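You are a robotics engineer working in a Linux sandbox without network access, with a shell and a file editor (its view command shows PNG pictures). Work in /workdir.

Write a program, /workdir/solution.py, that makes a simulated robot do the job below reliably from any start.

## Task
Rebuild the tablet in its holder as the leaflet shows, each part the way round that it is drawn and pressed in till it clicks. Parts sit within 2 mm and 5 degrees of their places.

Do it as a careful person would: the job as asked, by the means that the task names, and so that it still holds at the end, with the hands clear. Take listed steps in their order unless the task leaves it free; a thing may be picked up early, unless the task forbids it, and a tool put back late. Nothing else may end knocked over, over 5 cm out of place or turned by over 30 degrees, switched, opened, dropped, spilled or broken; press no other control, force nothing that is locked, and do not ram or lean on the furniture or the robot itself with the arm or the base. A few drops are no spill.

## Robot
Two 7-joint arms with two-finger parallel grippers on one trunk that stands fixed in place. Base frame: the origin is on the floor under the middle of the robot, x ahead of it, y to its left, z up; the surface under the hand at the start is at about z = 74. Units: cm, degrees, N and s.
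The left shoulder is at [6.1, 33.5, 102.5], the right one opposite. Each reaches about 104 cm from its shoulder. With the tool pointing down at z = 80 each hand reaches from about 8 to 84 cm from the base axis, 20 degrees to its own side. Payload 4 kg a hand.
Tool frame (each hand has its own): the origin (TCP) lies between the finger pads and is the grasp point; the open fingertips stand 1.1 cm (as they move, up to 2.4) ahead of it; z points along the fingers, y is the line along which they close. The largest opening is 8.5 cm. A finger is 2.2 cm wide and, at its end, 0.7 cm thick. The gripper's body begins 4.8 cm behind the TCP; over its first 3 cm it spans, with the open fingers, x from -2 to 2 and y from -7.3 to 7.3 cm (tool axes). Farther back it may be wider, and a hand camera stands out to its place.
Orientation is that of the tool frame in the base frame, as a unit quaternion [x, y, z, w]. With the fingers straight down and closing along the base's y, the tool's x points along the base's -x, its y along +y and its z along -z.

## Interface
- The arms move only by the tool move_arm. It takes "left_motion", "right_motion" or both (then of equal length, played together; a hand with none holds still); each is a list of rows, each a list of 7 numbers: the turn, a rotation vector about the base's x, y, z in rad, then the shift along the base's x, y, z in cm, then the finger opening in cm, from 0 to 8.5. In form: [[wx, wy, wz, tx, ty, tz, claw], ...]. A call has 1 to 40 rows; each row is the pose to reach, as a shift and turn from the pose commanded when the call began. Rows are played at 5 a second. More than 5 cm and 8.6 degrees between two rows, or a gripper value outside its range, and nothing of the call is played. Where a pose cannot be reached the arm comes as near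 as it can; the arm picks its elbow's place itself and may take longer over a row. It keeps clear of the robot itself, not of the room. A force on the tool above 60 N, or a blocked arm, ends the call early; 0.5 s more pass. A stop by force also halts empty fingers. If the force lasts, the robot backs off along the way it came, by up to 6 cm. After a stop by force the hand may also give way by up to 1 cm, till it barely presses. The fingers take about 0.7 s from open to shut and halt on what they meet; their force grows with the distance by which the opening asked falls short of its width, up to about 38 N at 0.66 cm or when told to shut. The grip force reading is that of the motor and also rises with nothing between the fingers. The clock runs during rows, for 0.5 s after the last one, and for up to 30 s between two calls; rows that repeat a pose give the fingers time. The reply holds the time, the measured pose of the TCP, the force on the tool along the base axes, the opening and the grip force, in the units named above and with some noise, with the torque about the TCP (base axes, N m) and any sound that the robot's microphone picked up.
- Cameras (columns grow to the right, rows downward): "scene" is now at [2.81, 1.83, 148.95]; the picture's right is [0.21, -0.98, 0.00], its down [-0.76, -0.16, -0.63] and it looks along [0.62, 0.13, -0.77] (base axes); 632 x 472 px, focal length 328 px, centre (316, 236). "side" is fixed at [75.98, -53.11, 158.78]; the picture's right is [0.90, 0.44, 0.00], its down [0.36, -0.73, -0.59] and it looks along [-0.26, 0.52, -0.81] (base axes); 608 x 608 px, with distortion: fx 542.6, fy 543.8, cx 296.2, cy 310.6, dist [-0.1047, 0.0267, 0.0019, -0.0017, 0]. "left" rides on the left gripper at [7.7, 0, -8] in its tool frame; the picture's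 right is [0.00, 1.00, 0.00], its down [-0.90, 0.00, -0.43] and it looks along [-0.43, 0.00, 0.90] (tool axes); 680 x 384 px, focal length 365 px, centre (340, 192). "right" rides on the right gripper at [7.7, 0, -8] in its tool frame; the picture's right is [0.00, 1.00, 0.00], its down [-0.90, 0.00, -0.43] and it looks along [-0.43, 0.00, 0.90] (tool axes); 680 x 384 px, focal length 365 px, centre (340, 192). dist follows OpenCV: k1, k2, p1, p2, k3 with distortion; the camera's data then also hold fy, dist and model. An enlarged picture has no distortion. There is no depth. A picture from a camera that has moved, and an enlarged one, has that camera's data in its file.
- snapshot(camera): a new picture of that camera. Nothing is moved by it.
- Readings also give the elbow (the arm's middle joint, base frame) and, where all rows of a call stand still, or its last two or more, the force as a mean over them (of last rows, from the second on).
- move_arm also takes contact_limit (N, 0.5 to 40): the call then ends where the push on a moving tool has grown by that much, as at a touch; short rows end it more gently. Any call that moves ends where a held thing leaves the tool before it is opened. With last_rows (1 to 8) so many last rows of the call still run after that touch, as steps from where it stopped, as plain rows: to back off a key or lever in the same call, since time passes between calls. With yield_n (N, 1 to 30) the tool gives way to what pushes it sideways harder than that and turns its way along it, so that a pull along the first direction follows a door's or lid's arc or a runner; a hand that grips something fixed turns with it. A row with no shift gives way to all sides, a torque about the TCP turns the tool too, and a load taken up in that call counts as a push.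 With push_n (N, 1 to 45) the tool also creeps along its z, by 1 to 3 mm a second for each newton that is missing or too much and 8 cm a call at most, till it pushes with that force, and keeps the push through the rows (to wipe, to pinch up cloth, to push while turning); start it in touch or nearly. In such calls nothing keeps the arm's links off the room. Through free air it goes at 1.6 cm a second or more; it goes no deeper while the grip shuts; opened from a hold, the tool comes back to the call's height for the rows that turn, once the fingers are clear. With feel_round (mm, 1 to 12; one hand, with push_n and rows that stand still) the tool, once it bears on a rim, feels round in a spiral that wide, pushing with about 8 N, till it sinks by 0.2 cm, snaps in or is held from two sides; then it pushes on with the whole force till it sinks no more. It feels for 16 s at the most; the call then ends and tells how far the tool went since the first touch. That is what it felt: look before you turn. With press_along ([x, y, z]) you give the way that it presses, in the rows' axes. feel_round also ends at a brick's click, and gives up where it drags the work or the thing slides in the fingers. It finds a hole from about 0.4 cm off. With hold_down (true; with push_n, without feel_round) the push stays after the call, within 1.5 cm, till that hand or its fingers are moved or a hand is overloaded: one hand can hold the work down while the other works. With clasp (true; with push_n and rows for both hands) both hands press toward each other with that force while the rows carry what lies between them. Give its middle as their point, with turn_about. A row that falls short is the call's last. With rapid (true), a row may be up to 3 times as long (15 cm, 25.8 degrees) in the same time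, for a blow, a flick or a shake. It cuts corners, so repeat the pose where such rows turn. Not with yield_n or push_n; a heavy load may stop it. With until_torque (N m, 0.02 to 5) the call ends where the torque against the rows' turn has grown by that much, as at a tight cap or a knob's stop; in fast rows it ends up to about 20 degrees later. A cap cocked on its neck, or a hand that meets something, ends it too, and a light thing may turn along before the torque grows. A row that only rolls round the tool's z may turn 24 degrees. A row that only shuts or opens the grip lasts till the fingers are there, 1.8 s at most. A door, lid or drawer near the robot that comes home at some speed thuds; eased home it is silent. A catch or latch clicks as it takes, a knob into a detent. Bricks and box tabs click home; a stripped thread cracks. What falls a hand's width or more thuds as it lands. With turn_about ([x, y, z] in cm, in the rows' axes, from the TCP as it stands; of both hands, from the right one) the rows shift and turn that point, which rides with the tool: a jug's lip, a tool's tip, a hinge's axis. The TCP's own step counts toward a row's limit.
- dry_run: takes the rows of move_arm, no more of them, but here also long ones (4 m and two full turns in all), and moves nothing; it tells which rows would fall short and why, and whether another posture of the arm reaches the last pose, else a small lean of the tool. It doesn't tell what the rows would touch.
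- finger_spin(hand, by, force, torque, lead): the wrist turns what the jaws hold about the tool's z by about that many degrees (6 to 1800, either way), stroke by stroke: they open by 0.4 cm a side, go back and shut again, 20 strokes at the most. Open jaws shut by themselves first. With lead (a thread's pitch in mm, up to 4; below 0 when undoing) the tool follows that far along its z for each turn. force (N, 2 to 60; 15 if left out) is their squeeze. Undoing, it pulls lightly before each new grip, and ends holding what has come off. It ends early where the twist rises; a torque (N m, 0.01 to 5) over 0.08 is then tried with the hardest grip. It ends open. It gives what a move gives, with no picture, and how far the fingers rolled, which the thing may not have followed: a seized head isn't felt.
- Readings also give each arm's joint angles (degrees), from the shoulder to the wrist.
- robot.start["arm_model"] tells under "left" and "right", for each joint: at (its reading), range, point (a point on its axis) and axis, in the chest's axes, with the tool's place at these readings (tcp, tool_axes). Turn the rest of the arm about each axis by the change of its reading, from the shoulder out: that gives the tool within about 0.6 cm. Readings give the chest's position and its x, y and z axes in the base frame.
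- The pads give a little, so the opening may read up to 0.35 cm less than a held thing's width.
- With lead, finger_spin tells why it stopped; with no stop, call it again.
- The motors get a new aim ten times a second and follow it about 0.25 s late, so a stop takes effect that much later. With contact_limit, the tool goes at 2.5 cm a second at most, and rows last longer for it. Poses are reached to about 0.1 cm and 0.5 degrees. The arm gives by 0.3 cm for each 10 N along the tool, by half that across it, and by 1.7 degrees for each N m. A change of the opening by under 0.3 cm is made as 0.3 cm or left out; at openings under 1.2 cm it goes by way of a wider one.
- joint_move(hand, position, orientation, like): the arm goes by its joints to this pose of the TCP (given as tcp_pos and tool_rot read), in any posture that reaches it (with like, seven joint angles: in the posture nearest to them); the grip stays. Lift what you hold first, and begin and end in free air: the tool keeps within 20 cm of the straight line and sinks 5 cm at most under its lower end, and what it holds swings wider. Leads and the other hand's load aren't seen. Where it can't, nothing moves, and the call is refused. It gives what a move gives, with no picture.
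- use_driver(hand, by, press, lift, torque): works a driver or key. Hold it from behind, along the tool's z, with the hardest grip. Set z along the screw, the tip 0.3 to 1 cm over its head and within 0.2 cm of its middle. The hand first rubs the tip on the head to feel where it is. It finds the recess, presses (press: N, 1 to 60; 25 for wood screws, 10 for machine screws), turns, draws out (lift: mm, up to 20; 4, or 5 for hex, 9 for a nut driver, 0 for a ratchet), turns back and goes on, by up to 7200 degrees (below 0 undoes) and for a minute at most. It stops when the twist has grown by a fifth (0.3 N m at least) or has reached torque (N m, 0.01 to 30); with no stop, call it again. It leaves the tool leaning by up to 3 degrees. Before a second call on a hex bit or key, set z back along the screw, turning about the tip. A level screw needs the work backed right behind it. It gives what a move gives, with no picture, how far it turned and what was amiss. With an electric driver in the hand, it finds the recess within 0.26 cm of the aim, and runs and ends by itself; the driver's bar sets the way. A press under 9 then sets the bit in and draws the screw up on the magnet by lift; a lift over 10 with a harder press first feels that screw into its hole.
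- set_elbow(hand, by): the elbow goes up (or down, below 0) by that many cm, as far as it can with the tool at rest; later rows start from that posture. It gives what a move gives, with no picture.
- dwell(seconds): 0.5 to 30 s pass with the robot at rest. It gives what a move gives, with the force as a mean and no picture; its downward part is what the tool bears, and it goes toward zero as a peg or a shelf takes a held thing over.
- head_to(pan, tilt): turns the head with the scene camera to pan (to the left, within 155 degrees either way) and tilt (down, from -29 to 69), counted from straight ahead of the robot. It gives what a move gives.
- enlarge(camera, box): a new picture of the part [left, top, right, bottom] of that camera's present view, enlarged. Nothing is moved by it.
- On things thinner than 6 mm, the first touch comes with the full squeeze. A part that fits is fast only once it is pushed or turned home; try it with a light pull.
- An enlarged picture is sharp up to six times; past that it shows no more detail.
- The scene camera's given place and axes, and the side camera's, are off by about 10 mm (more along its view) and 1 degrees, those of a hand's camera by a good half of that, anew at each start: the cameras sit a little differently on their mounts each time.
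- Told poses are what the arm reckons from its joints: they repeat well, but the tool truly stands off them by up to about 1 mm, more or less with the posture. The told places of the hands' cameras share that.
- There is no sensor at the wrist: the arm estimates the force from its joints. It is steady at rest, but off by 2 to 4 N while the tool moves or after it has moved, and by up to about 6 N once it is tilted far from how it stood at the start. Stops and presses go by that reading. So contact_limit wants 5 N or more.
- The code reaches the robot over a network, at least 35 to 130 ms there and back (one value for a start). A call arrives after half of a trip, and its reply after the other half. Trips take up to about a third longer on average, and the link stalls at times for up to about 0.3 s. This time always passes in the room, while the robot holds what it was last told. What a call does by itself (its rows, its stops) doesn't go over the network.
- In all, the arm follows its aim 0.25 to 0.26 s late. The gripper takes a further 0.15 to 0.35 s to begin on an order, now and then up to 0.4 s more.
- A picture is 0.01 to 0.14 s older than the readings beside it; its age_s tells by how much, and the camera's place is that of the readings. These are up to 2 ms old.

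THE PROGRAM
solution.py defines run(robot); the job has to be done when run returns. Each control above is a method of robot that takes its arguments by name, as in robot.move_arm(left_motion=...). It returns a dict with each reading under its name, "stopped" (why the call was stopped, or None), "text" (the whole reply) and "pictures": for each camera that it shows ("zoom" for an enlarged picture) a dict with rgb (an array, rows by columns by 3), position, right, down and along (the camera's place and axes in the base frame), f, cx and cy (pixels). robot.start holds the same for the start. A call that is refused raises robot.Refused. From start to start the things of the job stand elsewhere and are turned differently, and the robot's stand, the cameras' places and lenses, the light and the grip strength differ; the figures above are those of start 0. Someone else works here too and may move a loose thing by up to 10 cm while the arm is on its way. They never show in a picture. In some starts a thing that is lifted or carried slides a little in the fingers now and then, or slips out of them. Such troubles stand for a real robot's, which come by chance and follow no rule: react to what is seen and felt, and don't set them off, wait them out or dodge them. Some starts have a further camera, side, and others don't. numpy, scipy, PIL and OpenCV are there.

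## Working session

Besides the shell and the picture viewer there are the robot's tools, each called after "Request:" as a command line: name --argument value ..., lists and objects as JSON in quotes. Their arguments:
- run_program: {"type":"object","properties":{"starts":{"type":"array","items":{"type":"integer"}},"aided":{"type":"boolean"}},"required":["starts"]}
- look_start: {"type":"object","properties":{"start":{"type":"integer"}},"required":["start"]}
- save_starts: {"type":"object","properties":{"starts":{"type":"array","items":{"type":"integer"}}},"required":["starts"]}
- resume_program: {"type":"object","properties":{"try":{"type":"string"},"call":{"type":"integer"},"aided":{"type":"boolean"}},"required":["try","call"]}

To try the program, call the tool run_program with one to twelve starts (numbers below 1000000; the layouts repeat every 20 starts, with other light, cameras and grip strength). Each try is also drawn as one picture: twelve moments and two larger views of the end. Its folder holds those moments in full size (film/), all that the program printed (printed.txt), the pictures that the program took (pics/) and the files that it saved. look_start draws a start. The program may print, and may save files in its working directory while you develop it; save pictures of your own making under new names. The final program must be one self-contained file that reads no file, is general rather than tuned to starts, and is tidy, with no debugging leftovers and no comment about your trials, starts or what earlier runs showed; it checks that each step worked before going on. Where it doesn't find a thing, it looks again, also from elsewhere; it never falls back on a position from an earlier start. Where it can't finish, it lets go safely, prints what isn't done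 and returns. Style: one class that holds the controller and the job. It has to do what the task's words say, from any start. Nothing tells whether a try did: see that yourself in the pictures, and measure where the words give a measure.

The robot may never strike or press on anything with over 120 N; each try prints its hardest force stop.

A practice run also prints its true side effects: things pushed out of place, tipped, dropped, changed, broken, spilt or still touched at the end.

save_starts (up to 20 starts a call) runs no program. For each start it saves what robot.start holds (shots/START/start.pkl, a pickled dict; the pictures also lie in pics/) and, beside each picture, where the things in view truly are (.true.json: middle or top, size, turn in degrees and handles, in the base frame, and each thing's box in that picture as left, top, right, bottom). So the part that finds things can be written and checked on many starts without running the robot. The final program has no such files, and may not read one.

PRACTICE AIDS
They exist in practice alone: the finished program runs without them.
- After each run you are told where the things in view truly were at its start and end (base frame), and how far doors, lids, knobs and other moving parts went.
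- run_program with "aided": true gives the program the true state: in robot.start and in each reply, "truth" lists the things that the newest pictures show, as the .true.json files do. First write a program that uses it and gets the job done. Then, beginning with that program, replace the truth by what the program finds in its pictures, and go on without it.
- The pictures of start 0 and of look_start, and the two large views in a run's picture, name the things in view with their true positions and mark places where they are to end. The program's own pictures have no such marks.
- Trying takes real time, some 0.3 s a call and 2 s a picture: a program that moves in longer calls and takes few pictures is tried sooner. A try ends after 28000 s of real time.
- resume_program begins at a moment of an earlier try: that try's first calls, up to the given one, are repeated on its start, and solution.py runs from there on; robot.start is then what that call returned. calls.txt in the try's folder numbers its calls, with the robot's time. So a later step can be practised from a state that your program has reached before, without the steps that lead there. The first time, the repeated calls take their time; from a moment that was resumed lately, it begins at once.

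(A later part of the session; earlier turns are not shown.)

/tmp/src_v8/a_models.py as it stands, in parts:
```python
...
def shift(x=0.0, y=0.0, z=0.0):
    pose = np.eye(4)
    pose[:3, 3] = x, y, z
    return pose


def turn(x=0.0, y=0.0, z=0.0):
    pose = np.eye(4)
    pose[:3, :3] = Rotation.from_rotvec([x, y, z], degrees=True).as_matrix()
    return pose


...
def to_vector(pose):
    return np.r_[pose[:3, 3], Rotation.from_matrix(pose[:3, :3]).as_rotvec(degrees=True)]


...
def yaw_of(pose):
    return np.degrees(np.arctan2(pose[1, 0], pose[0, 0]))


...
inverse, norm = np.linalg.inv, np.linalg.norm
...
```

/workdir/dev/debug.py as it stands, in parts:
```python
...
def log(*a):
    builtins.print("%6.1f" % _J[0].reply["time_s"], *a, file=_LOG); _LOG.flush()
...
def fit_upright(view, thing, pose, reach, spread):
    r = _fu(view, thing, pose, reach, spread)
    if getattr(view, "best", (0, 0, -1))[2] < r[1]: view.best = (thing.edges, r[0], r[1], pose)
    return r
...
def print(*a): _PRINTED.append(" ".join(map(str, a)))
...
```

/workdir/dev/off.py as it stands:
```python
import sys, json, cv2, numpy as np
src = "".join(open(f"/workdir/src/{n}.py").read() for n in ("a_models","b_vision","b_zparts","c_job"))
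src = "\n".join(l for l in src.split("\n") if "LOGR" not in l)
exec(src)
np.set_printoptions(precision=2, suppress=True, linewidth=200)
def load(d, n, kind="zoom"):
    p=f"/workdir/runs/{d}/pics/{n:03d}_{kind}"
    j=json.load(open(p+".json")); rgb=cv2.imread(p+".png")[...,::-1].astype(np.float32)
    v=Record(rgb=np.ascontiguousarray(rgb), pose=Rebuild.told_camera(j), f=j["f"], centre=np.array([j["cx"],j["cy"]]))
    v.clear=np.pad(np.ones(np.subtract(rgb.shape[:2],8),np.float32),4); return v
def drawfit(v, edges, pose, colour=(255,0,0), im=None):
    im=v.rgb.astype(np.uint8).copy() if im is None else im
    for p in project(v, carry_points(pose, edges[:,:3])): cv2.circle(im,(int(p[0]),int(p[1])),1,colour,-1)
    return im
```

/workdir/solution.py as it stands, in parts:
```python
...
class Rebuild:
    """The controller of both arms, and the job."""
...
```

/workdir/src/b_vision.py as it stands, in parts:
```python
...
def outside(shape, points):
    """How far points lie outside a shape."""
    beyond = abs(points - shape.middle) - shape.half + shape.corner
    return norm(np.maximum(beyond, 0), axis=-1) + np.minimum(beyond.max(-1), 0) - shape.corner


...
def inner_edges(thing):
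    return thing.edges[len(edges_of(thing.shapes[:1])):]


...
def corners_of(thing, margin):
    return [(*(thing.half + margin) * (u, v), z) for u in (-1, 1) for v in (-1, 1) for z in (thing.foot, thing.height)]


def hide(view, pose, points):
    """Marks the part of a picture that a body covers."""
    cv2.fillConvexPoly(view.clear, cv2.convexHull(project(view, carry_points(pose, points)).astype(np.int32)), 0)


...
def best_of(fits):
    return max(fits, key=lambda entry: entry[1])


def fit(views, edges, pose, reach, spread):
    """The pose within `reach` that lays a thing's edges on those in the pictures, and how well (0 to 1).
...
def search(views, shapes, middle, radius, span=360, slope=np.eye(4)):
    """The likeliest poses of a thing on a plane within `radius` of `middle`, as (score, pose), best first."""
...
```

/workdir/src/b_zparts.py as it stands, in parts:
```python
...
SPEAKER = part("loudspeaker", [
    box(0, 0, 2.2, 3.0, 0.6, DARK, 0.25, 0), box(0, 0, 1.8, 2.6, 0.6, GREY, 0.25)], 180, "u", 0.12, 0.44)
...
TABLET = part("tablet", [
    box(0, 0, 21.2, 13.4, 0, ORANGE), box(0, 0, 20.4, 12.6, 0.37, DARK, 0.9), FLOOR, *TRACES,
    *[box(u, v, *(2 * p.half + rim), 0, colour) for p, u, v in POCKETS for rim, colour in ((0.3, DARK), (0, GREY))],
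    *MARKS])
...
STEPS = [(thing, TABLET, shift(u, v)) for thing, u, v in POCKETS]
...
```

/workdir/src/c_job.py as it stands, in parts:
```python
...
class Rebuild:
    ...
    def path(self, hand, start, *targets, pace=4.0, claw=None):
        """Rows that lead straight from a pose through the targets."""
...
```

View /workdir/dev/p142.png

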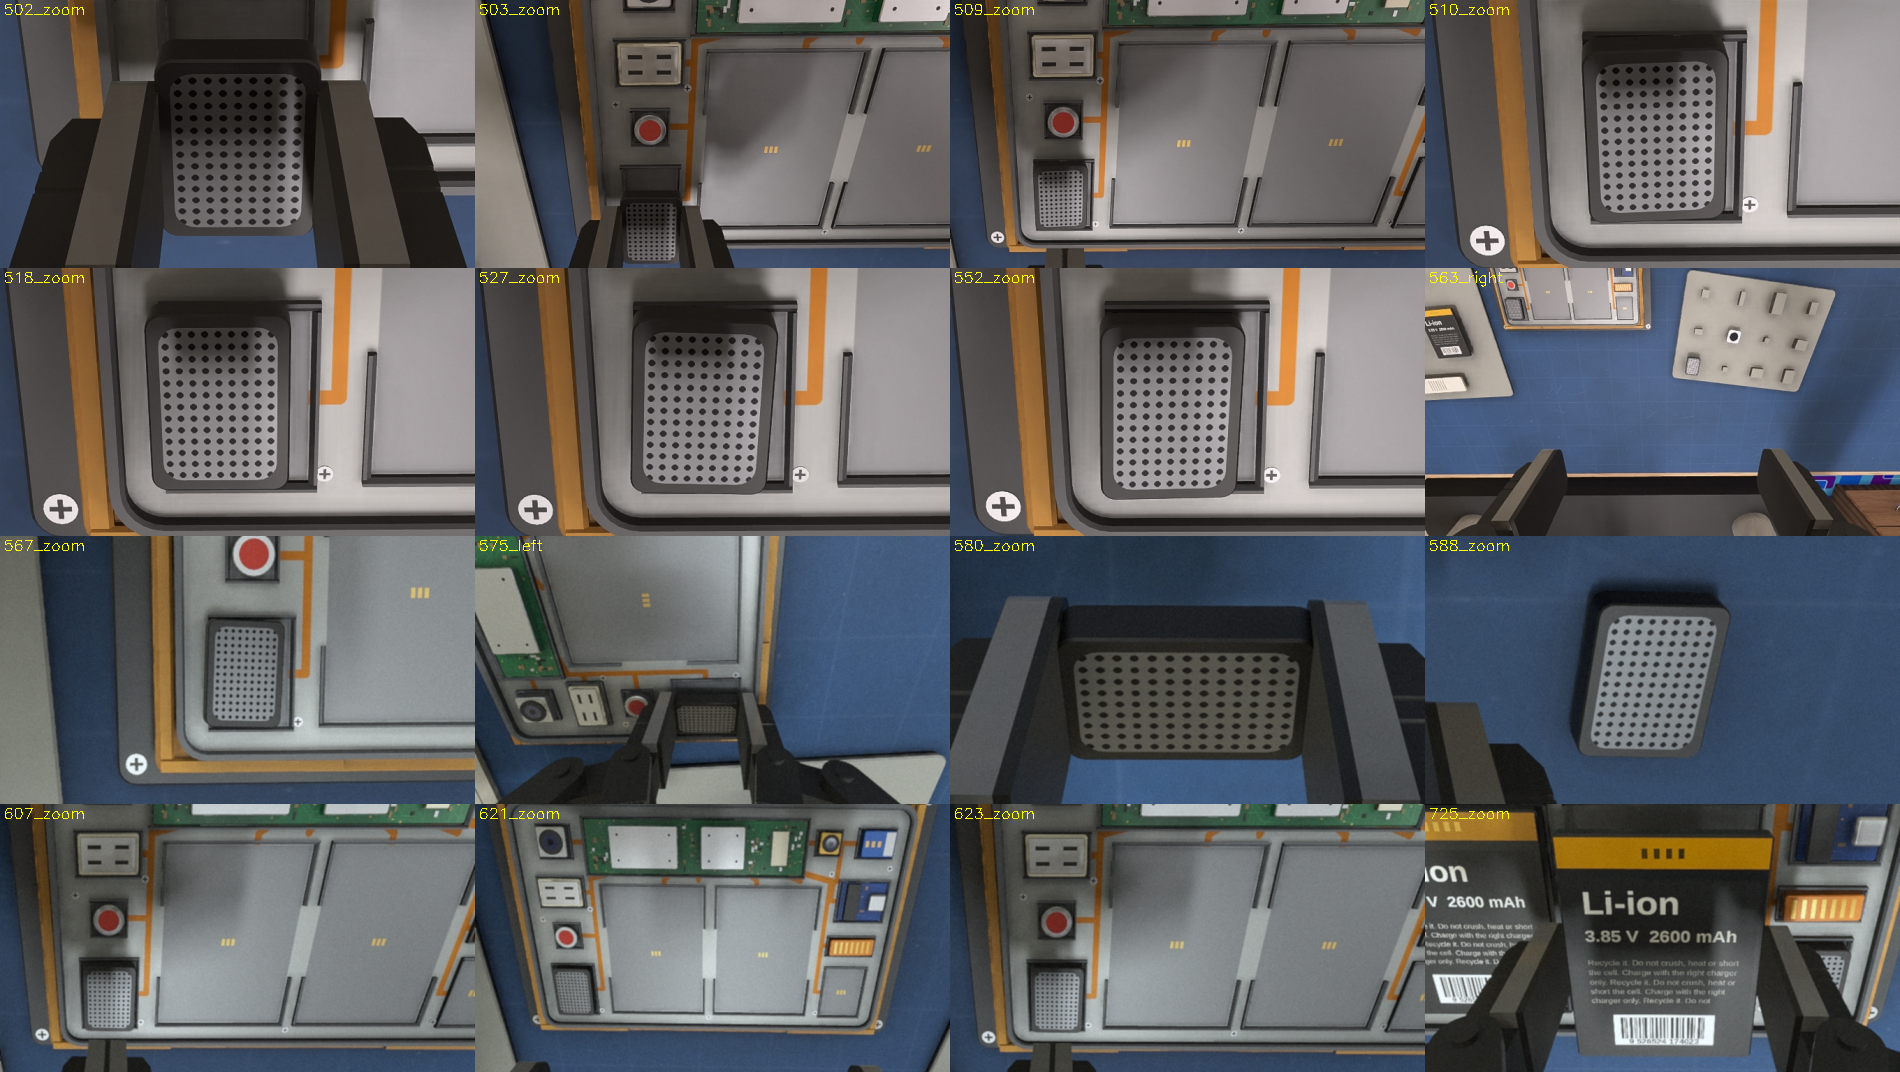

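View /workdir/dev/p149.png

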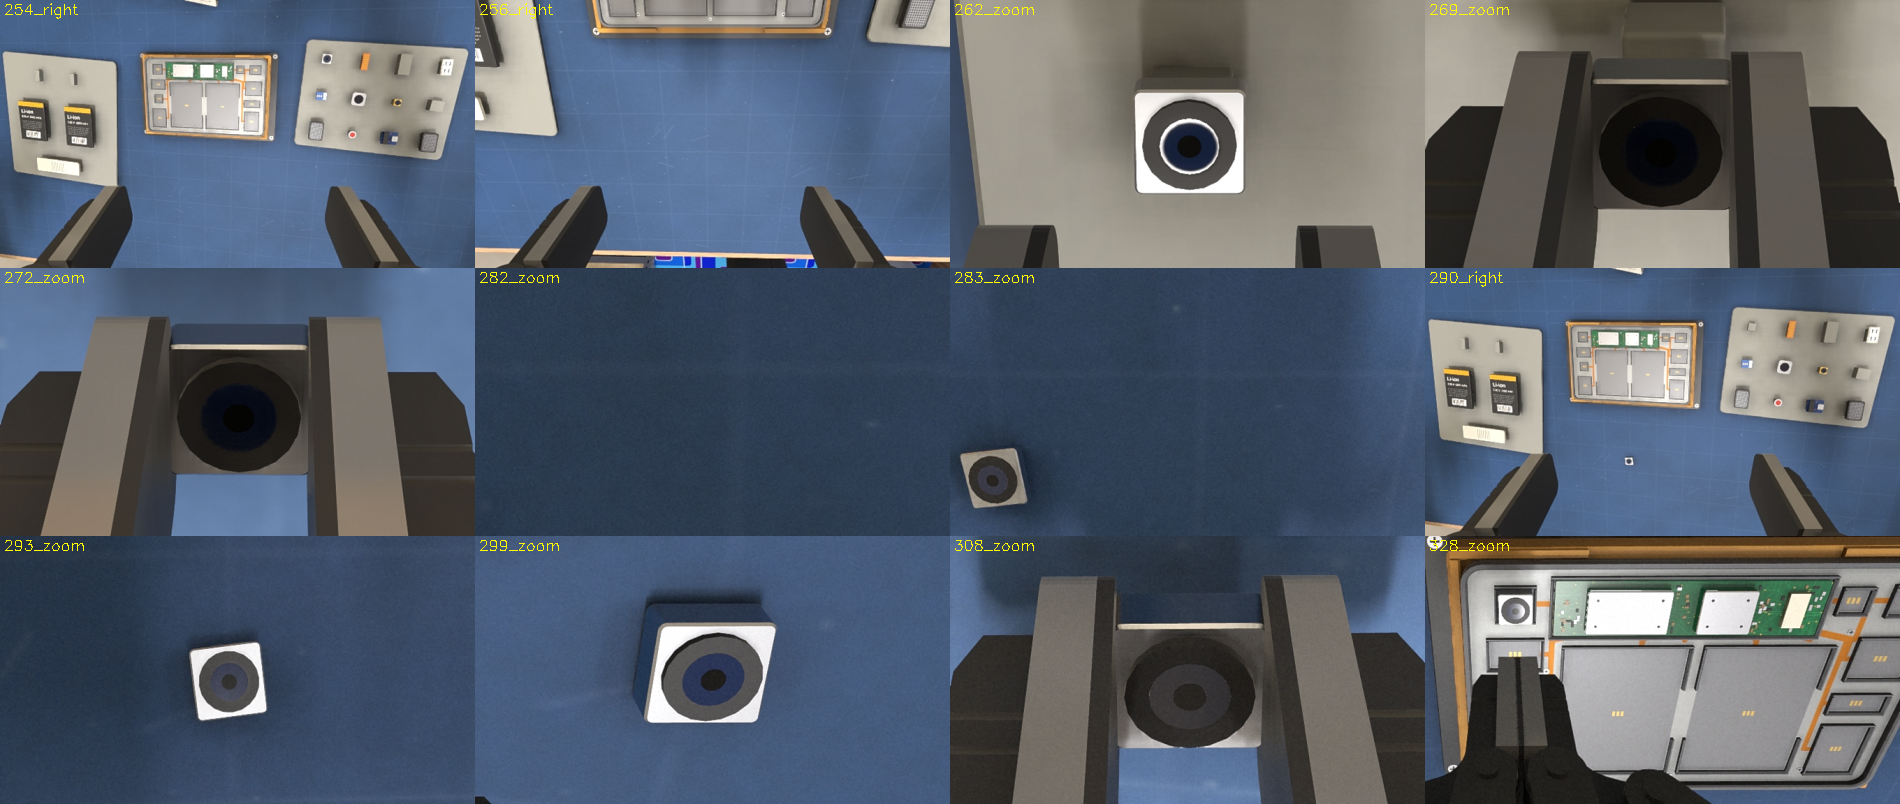

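View /workdir/dev/p151.png

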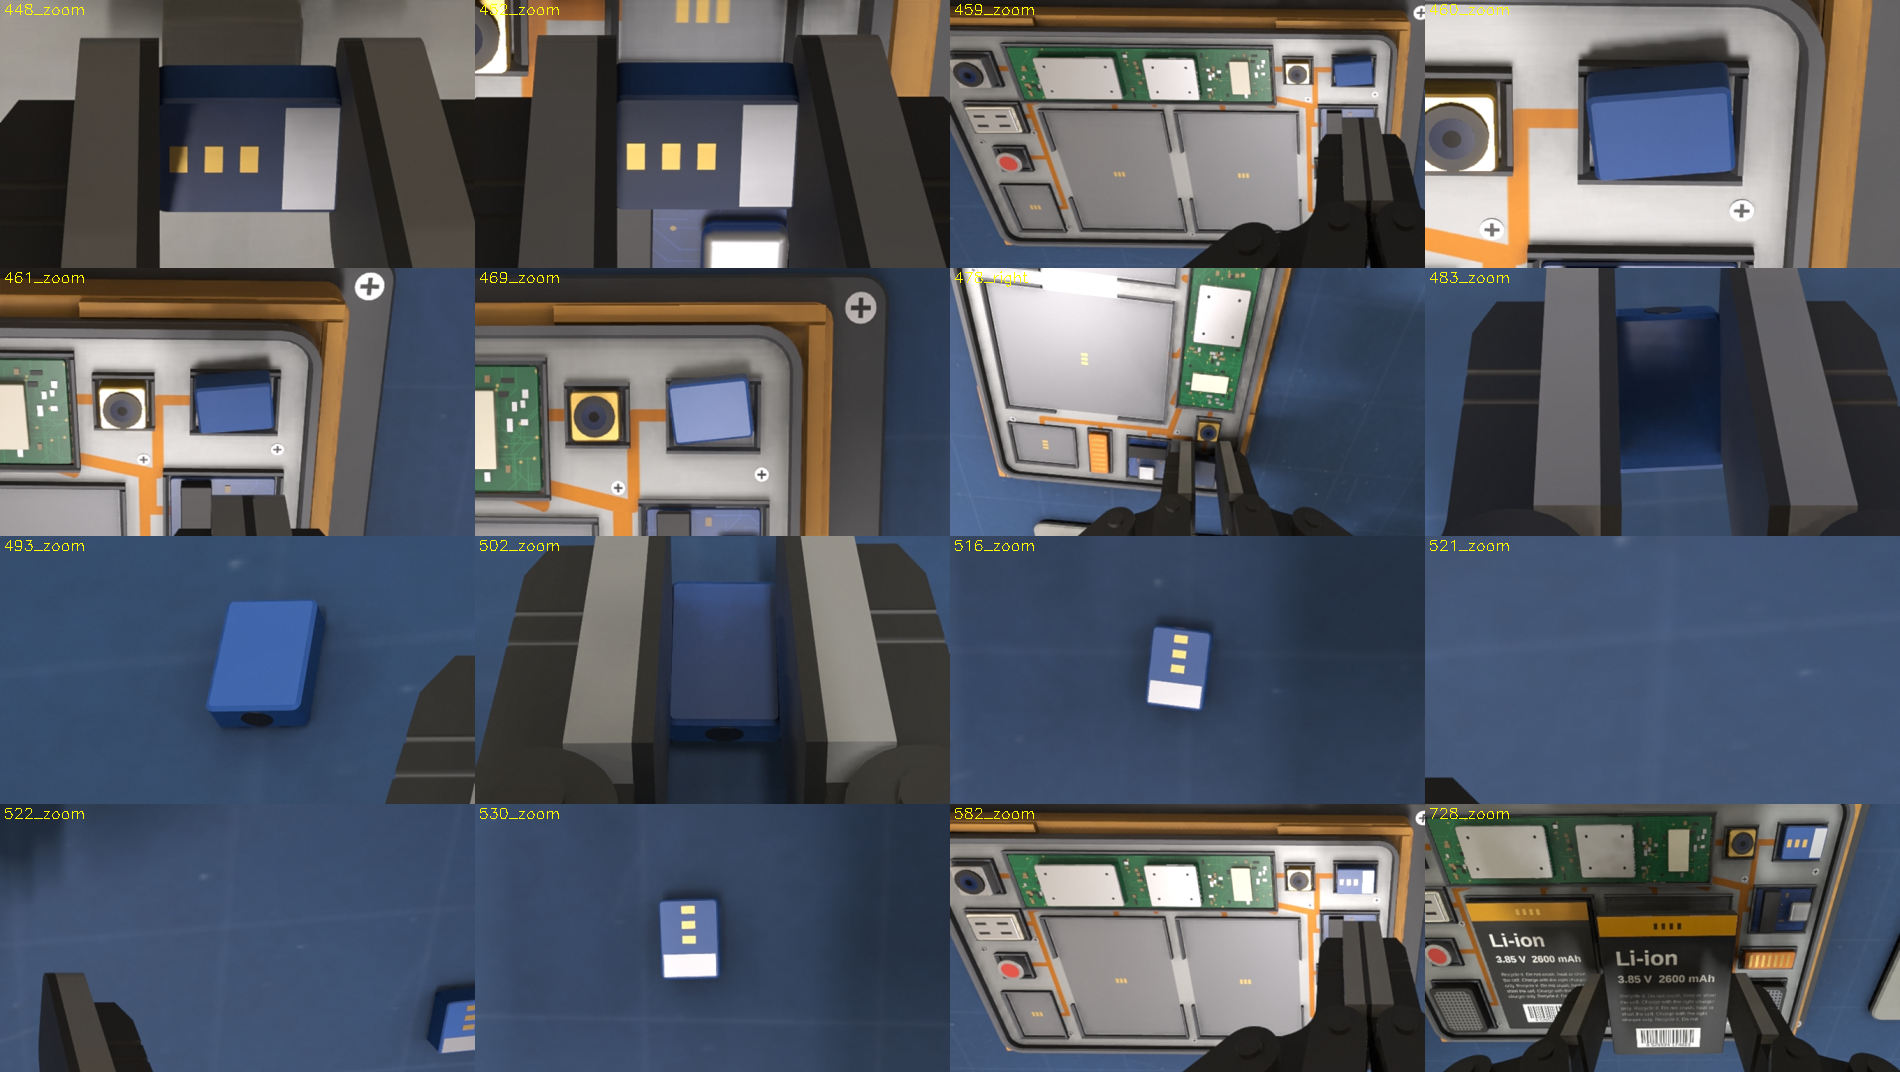

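```bash
cd /workdir && cat > dev/t31.py <<'EOF'
import sys; sys.path.insert(0,'dev')
from off import *
d="070_start142"
ims=[]
seat=shift(-8,-3.8)
for a,b in ((503,502),(509,510),(517,518),(526,527),(534,535),(542,543),(551,552)):
    va,vb=load(d,a),load(d,b)
    t0=shift(60,2,75.96)@turn(z=-90)
    edges=TABLET.edges
    for other,into,s in STEPS[:10]:
        if into is TABLET: edges=edges[outside(other.shapes[0],edges[:,:2]-s[:2,3])>0.1]
    hide(va,t0@seat,corners_of(SPEAKER,0.15))
    fits=[fit([va],edges,t0@shift(u,v),0.5,[0.5,0.5,0.04,0,0,0.5]) for u in (-.5,0,.5) for v in (-.5,0,.5)]
    t,m=best_of(fits)
    others=sorted({(round(mm,2),*np.round(to_vector(inverse(t)@p)[:2],1).tolist()) for p,mm in fits},reverse=True)[:4]
    s,g=search([vb],SPEAKER.shapes,(t@seat)[:3,3]+(0,0,0.1+1.5*(a==503)),2,180)[0]
    g=shift(*g[:3,3])@turn(z=-90)
    w,mw=fit_upright(vb,SPEAKER,g,0.5,[1,1,0,0,0,10])
    j=json.load(open(f"runs/{d}/pics/{b}_zoom.json"))
    print(a,b,'tablet',round(m,2),t[:3,3],round(yaw_of(t),1),others,'\n     speaker',round(mw,2),to_vector(inverse(t@seat)@w),j['position'],j['along'],j['right'])
    im=drawfit(vb,SPEAKER.edges,t@seat@shift(z=0.1),(255,0,0)); im=drawfit(vb,inner_edges(SPEAKER),w,(0,255,0),im)
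    ims.append(im[...,::-1])
ims=ims[1:]
cv2.imwrite('dev/a.png',np.vstack([np.hstack(ims[i:i+3]) for i in (0,3)]))
EOF
python3 dev/t31.py; sed -n 455,520p runs/070_start142/calls.txt | awk '{printf "%s:%s:%s ", $1,$2,$4}'
```

```text
503 502 tablet 0.87 [60.52  2.07 75.98] -89.8 [(np.float64(0.87), -0.0, 0.0), (np.float64(0.63), 0.0, -0.3), (np.float64(0.55), 0.0, -0.6), (np.float64(0.55), 0.0, -0.7)] 
     speaker 0.69 [-0.03 -0.26  1.6  -0.   -0.    2.19] [63.97, 10.03, 88.2] [-0.4297, 0.0015, -0.9029] [-0.0028, -1.0, -0.0003]
509 510 tablet 0.99 [60.55  2.06 76.1 ] -89.8 [(np.float64(0.99), 0.0, 0.0), (np.float64(0.98), 0.0, 0.0), (np.float64(0.97), -0.0, 0.0), (np.float64(0.58), 0.0, -0.7)] 
     speaker 0.87 [-0.15  0.13  0.1   0.    0.    0.11] [63.64, 9.95, 91.41] [-0.429, 0.0023, -0.9033] [-0.0027, -1.0, -0.0012]
517 518 tablet 0.99 [60.55  2.04 76.12] -89.7 [(np.float64(0.99), 0.0, 0.0), (np.float64(0.98), -0.0, -0.0), (np.float64(0.95), 0.0, -0.0), (np.float64(0.73), 0.0, -0.1)] 
     speaker 0.98 [-0.34  0.16  0.1   0.    0.   -0.08] [63.63, 9.92, 91.45] [-0.4273, 0.0035, -0.9041] [-0.0033, -1.0, -0.0023]
526 527 tablet 0.99 [60.54  2.03 76.12] -89.7 [(np.float64(0.99), -0.0, 0.0), (np.float64(0.98), 0.0, -0.0), (np.float64(0.64), 0.3, -0.1), (np.float64(0.57), 0.0, -1.0)] 
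     speaker 0.96 [-0.23  0.1   0.1   0.    0.   -3.01] [63.6, 9.89, 91.44] [-0.4273, 0.0035, -0.9041] [-0.0031, -1.0, -0.0024]
534 535 tablet 0.99 [60.48  2.01 76.12] -89.7 [(np.float64(0.99), -0.0, 0.0), (np.float64(0.98), 0.0, -0.0), (np.float64(0.58), 0.0, -0.7), (np.float64(0.48), -0.3, -0.0)] 
     speaker 0.94 [-0.27  0.03  0.1   0.    0.   -2.44] [63.65, 9.91, 91.5] [-0.4271, 0.0027, -0.9042] [-0.0002, -1.0, -0.0029]
542 543 tablet 0.99 [60.49  2.02 76.11] -89.7 [(np.float64(0.99), 0.0, -0.0), (np.float64(0.69), -0.0, 0.3), (np.float64(0.58), 0.0, -0.7), (np.float64(0.48), 0.5, -0.9)] 
     speaker 0.94 [-0.27  0.03  0.1   0.    0.   -2.27] [63.57, 9.95, 91.53] [-0.4271, 0.0008, -0.9042] [-0.0012, -1.0, -0.0002]
551 552 tablet 0.99 [60.5   2.01 76.09] -89.7 [(np.float64(0.99), 0.0, -0.0), (np.float64(0.59), 0.0, -0.7), (np.float64(0.45), 0.5, -0.9), (np.float64(0.45), -0.3, -0.0)] 
     speaker 0.94 [-0.27  0.01  0.1   0.    0.   -1.7 ] [63.62, 9.97, 91.49] [-0.43, 0.0035, -0.9029] [0.0012, -1.0, -0.0045]
455:635.3:move_arm 456:639.5:move_arm 457:639.7:enlarge 458:639.9:enlarge 459:641.2:move_arm 460:642.9:move_arm 461:644.3:move_arm 462:646.0:move_arm 463:647.0:move_arm 464:647.1:enlarge 465:647.4:enlarge 466:648.5:move_arm 467:652.2:move_arm 468:653.3:move_arm 469:654.7:move_arm 470:656.4:move_arm 471:657.4:move_arm 472:657.6:enlarge 473:657.8:enlarge 474:659.0:move_arm 475:662.8:move_arm 476:664.2:move_arm 477:665.9:move_arm 478:668.5:move_arm 479:669.5:move_arm 480:669.6:enlarge 481:669.9:enlarge 482:671.0:move_arm 483:674.8:move_arm 484:676.2:move_arm 485:677.7:move_arm 486:679.5:move_arm 487:680.7:move_arm 488:680.8:enlarge 489:681.1:enlarge 490:682.9:move_arm 491:686.8:move_arm 492:688.2:move_arm 493:689.6:move_arm 494:692.6:move_arm 495:693.7:move_arm 496:693.8:enlarge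 497:694.0:enlarge 498:695.9:move_arm 499:699.5:move_arm 500:700.9:move_arm 501:702.4:move_arm 502:705.4:move_arm 503:706.5:move_arm 504:706.6:enlarge 505:706.9:enlarge 506:708.0:move_arm 507:711.6:move_arm 508:713.0:move_arm 509:714.6:move_arm 510:716.8:move_arm 511:718.6:move_arm 512:720.1:move_arm 513:724.2:move_arm 514:726.2:joint_move 515:729.6:move_arm 516:729.8:snapshot 517:737.7:joint_move 518:741.2:move_arm 519:741.3:enlarge 520:742.6:move_arm 
```

View /workdir/dev/a.png

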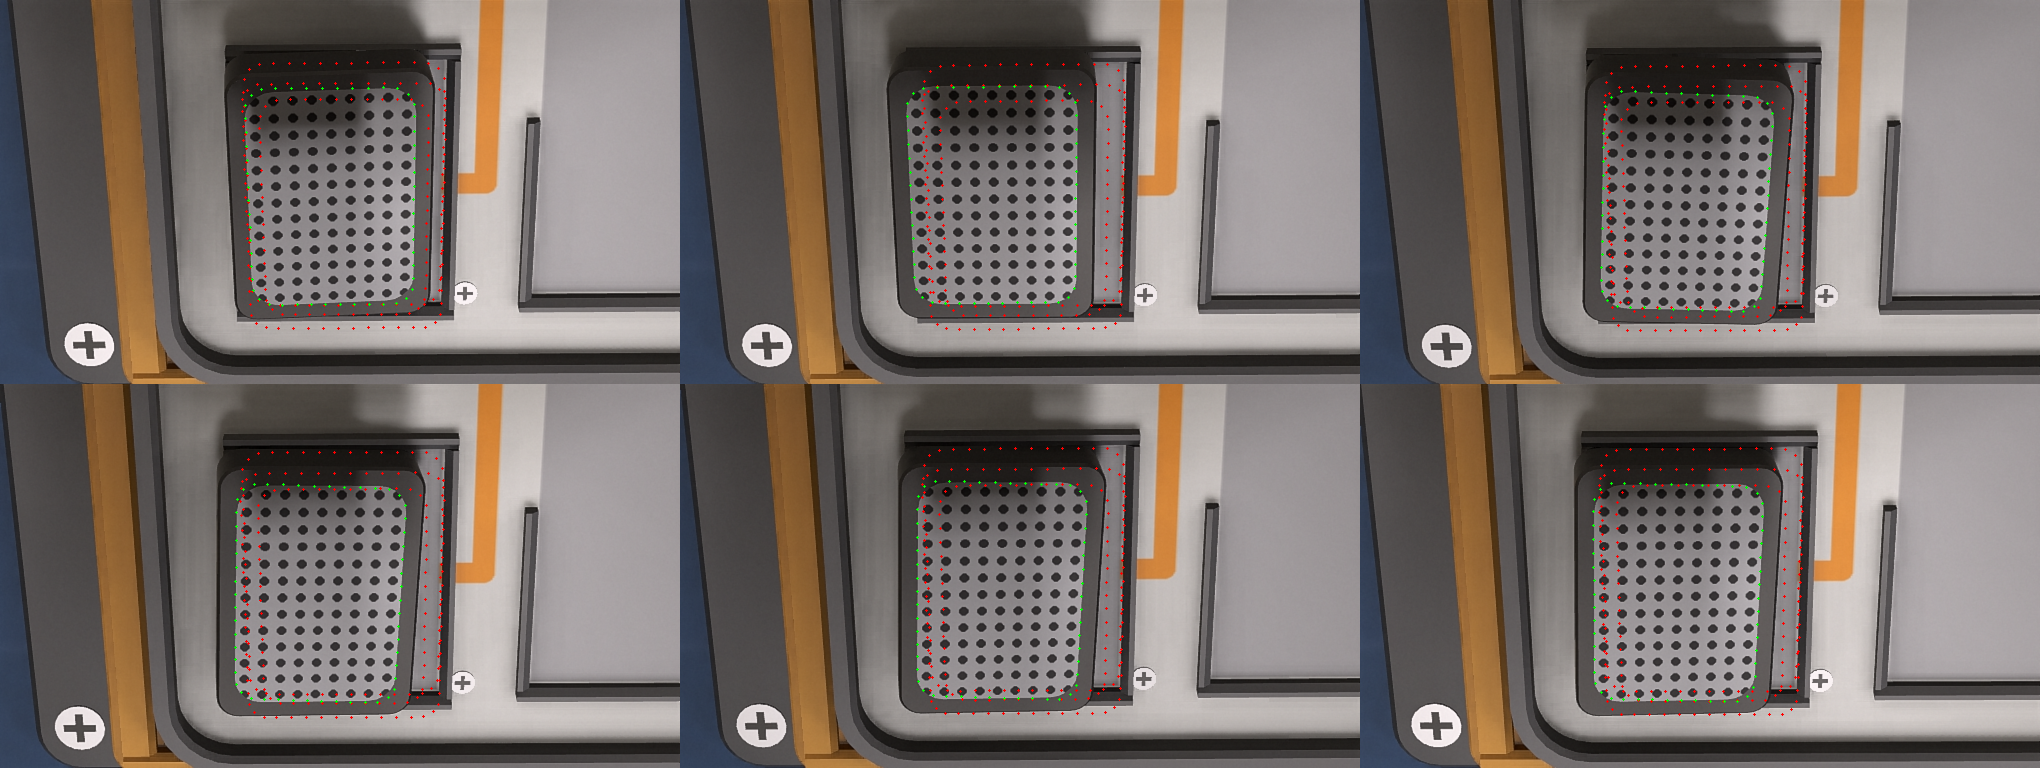

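```bash
cd /workdir && ls dev; cat dev/build.py; cat dev/p_spin.py; sed -n 1,200p dev/dbg.py 2>/dev/null
```

```text
a.png
b.png
ba.py
base.py
big.png
build.py
cam0_left.npy
cam0_right.npy
cover.png
cover.sh
cv.sh
debug.py
drops.py
ed.py
ends.py
ends064.png
ends070.png
firsts.py
lg.sh
lib.py
m.py
meas.py
mkpairs.py
mock.py
off.py
p1.py
p142.png
p149.png
p151.png
p_146.py
p_146b.py
p_boss.py
p_cover.py
p_doubt.py
p_drop.py
p_flip.py
p_lean.py
p_motor.py
p_prep.py
p_spin.py
pics.py
pops.py
recs.py
reds.py
resume.sh
rv.py
sheet.py
show.py
slips.py
small.png
small_side.png
st.sh
stp.sh
sum.py
t1.py
t10.py
t14.py
t14e.py
t14s.py
t15.py
t16.py
t17.py
t18.py
t19.py
t2.py
t3.py
t30.py
t31.py
t4.py
t5.py
t6.py
t7.py
t8.py
t8n.py
t8r.py
t9.py
tablet.png
top.py
top2.py
tops.py
tops064.png
tops070.png
tr.py
v.py
views.py
why.py
yaws.py
import glob,sys
s=''.join(open(f).read() for f in sorted(glob.glob('/workdir/src/*.py')))
if 'final' in sys.argv: s=''.join(l for l in s.splitlines(True) if 'LOGR' not in l)
else: s+=open('/workdir/dev/debug.py').read()
for f in sys.argv[1:]:
    if f.endswith('.py'): s+=open(f).read()
open('/workdir/solution.py','w').write(s); compile(s,'solution.py','exec')

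_sd = Rebuild.set_down
def _sd2(self, hand, thing, goal, base=None):
    r = _sd(self, hand, thing, goal, base)
    return r
_br = Rebuild.bring
def _br2(self, thing, pose, base, seat):
    angle = {"headphone socket": 180, "charging board": 180, "battery": 180, "small shield": 90, "card reader": 90, "large camera": 40}.get(thing.name, 0)
    if angle and not getattr(self.work, "probed", False):
        self.work.probed = True; log("  !! probe spin", angle)
        seat = shift(z=0.15 * (angle != 180)) @ seat @ turn(z=angle)
    return _br(self, thing, pose, base, seat)
Rebuild.bring = _br2
ATTEMPTS = 12
```

```bash
cd /workdir && cat dev/debug.py; cat dev/p_motor.py
```

```text
# ======== development hooks ========
import builtins, time as _time, pickle as _pickle
np.set_printoptions(precision=2, suppress=True, linewidth=220)
_LOG = open("log.txt", "w"); _VIEWS = []; _J = [None]
def log(*a):
    builtins.print("%6.1f" % _J[0].reply["time_s"], *a, file=_LOG); _LOG.flush()
def _v(p): return to_vector(p).round(2)
def _wrap(name, after):
    orig = getattr(Rebuild, name)
    def f(self, *a, **k):
        try: r = orig(self, *a, **k)
        except Setback as e:
            if name in ("play", "fit_part", "prepare"): log("  !!", name, e)
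            if name == "play": _play(self, None, *a, **k)
            raise
        try: after(self, r, *a, **k)
        except Exception as e: log('  hook', name, repr(e))
        return r
    setattr(Rebuild, name, f)
_init = Rebuild.__init__
def _i(self, robot): _init(self, robot); _J[0] = self
Rebuild.__init__ = _i
_fit = fit
def fit(views, edges, pose, reach, spread):
    r = _fit(views, edges, pose, reach, spread)
    if edges is COVER.edges: log('   coverfit', _v(r[0]), '%.2f' % r[1])
    for v in views[-1:]:
        if getattr(v, "best", (0, 0, -1))[2] < r[1] or len(views) > 1: v.best = (edges, r[0], r[1], pose)
    return r
_fu = fit_upright
def fit_upright(view, thing, pose, reach, spread):
    r = _fu(view, thing, pose, reach, spread)
    if getattr(view, "best", (0, 0, -1))[2] < r[1]: view.best = (thing.edges, r[0], r[1], pose)
    return r
def _look(self, v, hand, thing=None, pose=None, margin=0):
    import inspect
    v.tag = "%d %s %s %s" % (len(_VIEWS), inspect.stack()[2].function, hand.name[0], thing.name if thing else ""); v.t = self.reply["time_s"]
    _VIEWS.append(v); v.truth = list(_TRUTH)
    if thing is not None and thing.name == "back cover": log("   truth", [(t["centre"], t["yaw"], t["tilt"]) for t in _TRUTH if t["name"] == "back cover"])
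    if VERBOSE > 1: log("      mount", _v(inverse(v.tool) @ v.told))
    for o in _VIEWS[-8:-7]: _VIEWS[-8] = Record(**_packed(o))
def _packed(v):
    d = dict(vars(v)); d.pop("changed", None)
    if v.rgb.ndim == 3: d["rgb"] = cv2.imencode(".jpg", v.rgb.astype(np.uint8), [1, 97, cv2.IMWRITE_JPEG_SAMPLING_FACTOR, cv2.IMWRITE_JPEG_SAMPLING_FACTOR_444])[1]; d["clear"] = cv2.imencode(".png", v.clear.astype(np.uint8))[1]
    return d
_wrap("look", _look)
def _play(self, r, hand, rows, other=None, **k):
    t = self.reply["text"]; extra = [l for l in t.split("\n") if l and not l.startswith(("left", "right", "time", "chest", "head", "stops so far", "stopped in"))]
    if "short" in t: extra += [l for l in t.split("\n") if "short" in l]
    if extra: log("   text:", [e[:200] for e in extra])
    if VERBOSE:
        import inspect
        fn = [s.function for s in inspect.stack()[2:6] if s.function not in ("f", "move", "travel")][:1]
        log("     ", fn, hand.name[0], "err", self.tool(hand)[:3, 3] - hand.aim[:3, 3], "F", self.force(hand), "w", self.width(hand), self.reply[hand.name + "_grip_force"], "q", np.round(self.reply[hand.name + "_joint angles"]).astype(int))
VERBOSE = 1; STOP_AT_FAILURE = False
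_wrap("play", _play)
_wrap("find_tablet", lambda s, r: log("tablet", _v(s.poses["tablet"])))
_wrap("calibrate", lambda s, r, h: log("eye", h.name, _v(h.eye), "tablet", _v(s.poses["tablet"])))
_se = Rebuild.solve_eye
def _solve(hand, sightings, tablet, floor=None):
    r = _se(hand, sightings, tablet, floor)
    if len(sightings) >= 5 or floor: log("  solve", _v(hand.eye), _v(r), floor)
    if floor:
        for t, s in sightings: log("      res", _v(inverse(r) @ t @ hand.eye @ s))
    return r
Rebuild.solve_eye = staticmethod(_solve)
_wrap("survey", lambda s, r, p, things: log("survey", p, {t.name: [(_v(q)[[0, 1, 2, 5]]).tolist() for q in s.loose[t.name]] for t in things}))
_wrap("plan", lambda s, r, t, p, g, *a: log("PLAN", t.name, r and (r.hand.name, "cost %.1f" % r.cost, "w", r.width, "post", s.posture(r.hand, g @ r.grip)[0][3:])))
_wrap("measure", lambda s, r, h, t, p, o, level=1: log("  measured", _v(r), "z-floor %.2f" % (r[2, 3] - h.floor), "match %.2f" % _VIEWS[-1].best[2]))
_wrap("pick", lambda s, r, t, p, plan: log("  held", _v(plan.grip @ plan.hand.held), "match %.2f" % _VIEWS[-1].best[2], "w", s.width(plan.hand)))
_lah = Rebuild.look_at_held
def _lah2(s, h, t):
    old = h.held
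    try: return _lah(s, h, t)
    finally: log("  slid", _v(inverse(old) @ h.held), "match %.2f" % getattr(_VIEWS[-1], "best", (0, 0, -1))[2], "w", s.width(h))
Rebuild.look_at_held = _lah2
_rf = Rebuild.refresh
def _rf2(s, h, b, *a):
    old = s.poses[b.name]; r = _rf(s, h, b, *a)
    if b is BOARD: return r
    log("  refresh", h.name[0], b.name, _v(inverse(old) @ r)[[0, 1, 2, 5]], "holder", _v(inverse(s.holder) @ r)[[0, 1, 5]] if b is TABLET else "", "match %.2f" % _VIEWS[-1].best[2]); return r
Rebuild.refresh = _rf2
_wrap("misfit", lambda s, r, *a: log("  CHECK", _v(inverse(r.place) @ r.pose)[[0, 1, 2, 5]], "match %.2f" % _VIEWS[-1].best[2], "" if r.face_up else "NOT FACE UP"))
_wrap("draw", lambda s, r, h, p, way, c, d: log("  DRAW", (way @ p - p)[:2, 3], d))
_wrap("prepare", lambda s, r: None)
_wrap("press", lambda s, r, *a: log("  PRESS clicks", s.clicks, "of", len(s.done) + 1))
_wrap("free_spot", lambda s, r, *a: log("  RELAY", _v(inverse(s.poses["tablet"]) @ r)))
_wrap("fit_part", lambda s, r, *a: None)
for _n in ("pinch_cover", "carry_cover", "lay_cover"): _wrap(_n, lambda s, r, *a, _n=_n: log("  done", _n, [(h.name, _v(h.held)) for h in s.hands if h.held is not None]))
def _truth(name): return [(t["centre"], t["yaw"], t["tilt"]) for t in _TRUTH if name.split()[-1] in t["name"] and name.split()[0] in t["name"]]
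def _kind(t, lie): return "UP" if lie is t else "EDGE" if lie.height > t.height else "DOWN"
def LOGREC(t, lie, score, match, new, ok, pose): log("     lie", _kind(t, lie), "%.2f %.2f new %.2f" % (score, match, new), int(ok), _v(pose).round(1))
def LOGRTROUBLE(t):
    if not isinstance(t, Setback):
        import traceback; log('!! CRASH', traceback.format_exc()); print('CRASH', repr(t))
def LOGRESEAT(s, way, off): log("  RESEAT", way, "off %.2f" % off, [(t["name"][:12], t["centre"], t["yaw"], t["tilt"]) for t in _TRUTH if any(w in t["name"] for w in ("large cam", "antenna", "back cover", "holder", "housing", "frame"))])
def LOGRISE(stayed, rose): log("  rise: err stayed %.0f rose %.0f" % (stayed, rose), "ALONG" * int(stayed > 1.1 * rose + 3))
_ch = changes
def changes(*a):
    r = _ch(*a); log("  changes", [(round(float(p.area), 1), p.place[:2].round(1).tolist()) for p in sorted(r, key=lambda e: -e.area)[:5]]); return r
_wrap("recognise", lambda s, r, t, p, radius, o: log("  RECOGNISE", p, r and (_kind(t, r[0]), _v(r[1])), "truth", _truth(t.name)))
_wrap("drag", lambda s, r, p, h, c: log("  DRAG", p[:3, 3], c))
_wrap("turn_over", lambda s, r, *a: log("  TIPPED"))
_wrap("clear_away", lambda s, r, *a: log("  CLEARED"))
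_wrap("grips_by_room", lambda s, r, lie, p: log("  GRIPS", s.work.tries, [a + "%+.1f" % q[:2, 3].sum() for a, q in r], "half"))
_ds = Rebuild.do_step
def _state(s): return dict(poses=s.poses, loose=s.loose, done=len(s.done), clicks=s.clicks, holder=s.holder, hands=[dict(holder=h.holder, floor=h.floor, eye=h.eye, aim=h.aim, claw=h.claw, parked=h.parked) for h in s.hands])
def _ds2(s, step):
    log("STEP", len(s.done), step[0].name, "call", _CALLS[0]); _pickle.dump(_state(s), open("state%02d.pkl" % len(s.done), "wb"))
    if not _ds(s, step):
        log("GAVE UP", step[0].name); print("GAVE UP", step[0].name)
        if step[0] in (BOARD, COVER) or STOP_AT_FAILURE: return False
        s.clicks = len(s.done) + 1; s.poses[step[0].name] = s.poses[step[1].name] @ step[2]
    return True
Rebuild.do_step = _ds2
def restore(s, path):
    st = _pickle.load(open(path, "rb")); s.poses, s.loose, s.clicks = st["poses"], st["loose"], st["clicks"]; s.done = STEPS[:st["done"]]
    s.holder = st.get("holder", s.poses["tablet"]); [s.loose.setdefault(t[0].name, []) for t in STEPS]
    for h in s.hands: h.floor, h.holder = s.holder[2, 3], s.holder
    for h, d in zip(s.hands, st["hands"]): vars(h).update(d)
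def print(*a): _PRINTED.append(" ".join(map(str, a)))
_PRINTED = []
_CALLS = [0]
class _Counted:
    def __init__(self, r): self._r = r; self.start = r.start; self.Refused = r.Refused
    def __getattr__(self, n):
        f = getattr(self._r, n)
        def g(**k):
            _CALLS[0] += 1; r = f(**k)
            if "truth" in r and r.get("pictures"): _TRUTH[:] = r["truth"]["things"] if isinstance(r["truth"], dict) else r["truth"]
            return r
        return g
_TRUTH = []
def main(robot): Rebuild(robot).run()
def run(robot):
    t0 = _time.time()
    try: main(_Counted(robot))
    except Exception as e:
        import traceback; log('!! CRASH', traceback.format_exc()); print('CRASH', repr(e))
    finally:
        builtins.print(len(_PRINTED), "lines;", [l for l in _PRINTED if "GAVE" in l or "CRASH" in l], _PRINTED[-1:])
        log("real", _time.time() - t0, "cpu", _time.process_time(), "views", len(_VIEWS))
        import resource; log('rss MB', resource.getrusage(0).ru_maxrss // 1024); out = [_packed(v) for v in _VIEWS]
        _pickle.dump(out, open("views.pkl", "wb"))

_rel = Rebuild.release
_LAST = [None]
def _mt(self, hand):
    self.robot.snapshot(camera=hand.name)
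    t = _truth("vibration motor")
    return t[0] if t else None
def _rel2(self, hand, opening=0.3):
    a = _mt(self, hand); err = self.tool(hand)[:3, 3] - hand.aim[:3, 3]; F = self.force(hand)
    _rel(self, hand, opening)
    _LAST[0] = (a, _mt(self, hand), err.round(2).tolist(), F.round(1).tolist())
Rebuild.release = _rel2
VARIANTS = [0.3, 0.2, 0.12]
def main(robot):
    j = Rebuild(robot); j.persist("tablet", j.prepare)
    home = j.loose[MOTOR.name][0].copy(); pose = home.copy(); seat = STEPS[5][2]
    for trial in range(18):
        MOTOR.clear = VARIANTS[trial % 3]
        ang = np.radians(45 + 90 * (trial // 3) + 20 * (trial // 12))
        try:
            hand = j.bring(MOTOR, pose, TABLET, shift(0.05 * np.cos(ang), 0.05 * np.sin(ang)) @ seat)
            a, b, err, F = _LAST[0]
            log("TRIAL", MOTOR.clear, a and b and round(b[1] - a[1]), a, b, err, F)
        except Setback as e:
            log("FAIL", trial, e); j.recover(); break
        for again in range(4):
            try:
                c = _mt(j, hand)
                inside = j.poses["tablet"] @ shift(z=DETENT) @ seat
                plan = j.plan(MOTOR, inside, home, 24, "uv")
                plan.grip = shift(z=0.17 + 0.03 * again) @ plan.grip
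                j.approach(inside, plan)
                j.grasp(MOTOR, inside, plan, 0.3)
                j.move(plan.hand, shift(z=1.5) @ plan.hand.aim, pace=0.5)
                j.look_at_held(plan.hand, MOTOR)
                j.set_down(plan.hand, MOTOR, home)
                break
            except Setback as e:
                log("MISS", trial, e); j.recover()
        else:
            break
        c = _LAST[0][1]
        pose = shift(c[0][0], c[0][1], c[0][2] - 0.2) @ turn(z=yaw_of(home))
        if abs(pose[2, 3] - home[2, 3]) < 0.3: pose[2, 3] = home[2, 3]
```

```bash
cd /workdir && cat > dev/p_aside.py <<'EOF'

_sd = Rebuild.set_down
def _sd2(self, hand, thing, goal, base=None):
    if base is not None and not getattr(self.work, "probed", False):
        self.work.probed = True
        ang = np.radians(45 * ((3 * len(self.done) + int(self.holder[0, 3] + self.holder[1, 3] + 0.5)) % 8))
        off = 0.27 * np.array([np.cos(ang), np.sin(ang)])
        log("  !! probe aside", off)
        goal = shift(*off, 0.15) @ goal
    return _sd(self, hand, thing, goal, base)
Rebuild.set_down = _sd2
ATTEMPTS = 12
EOF
python3 dev/build.py dev/p_aside.py
```

```text
(no output)
```

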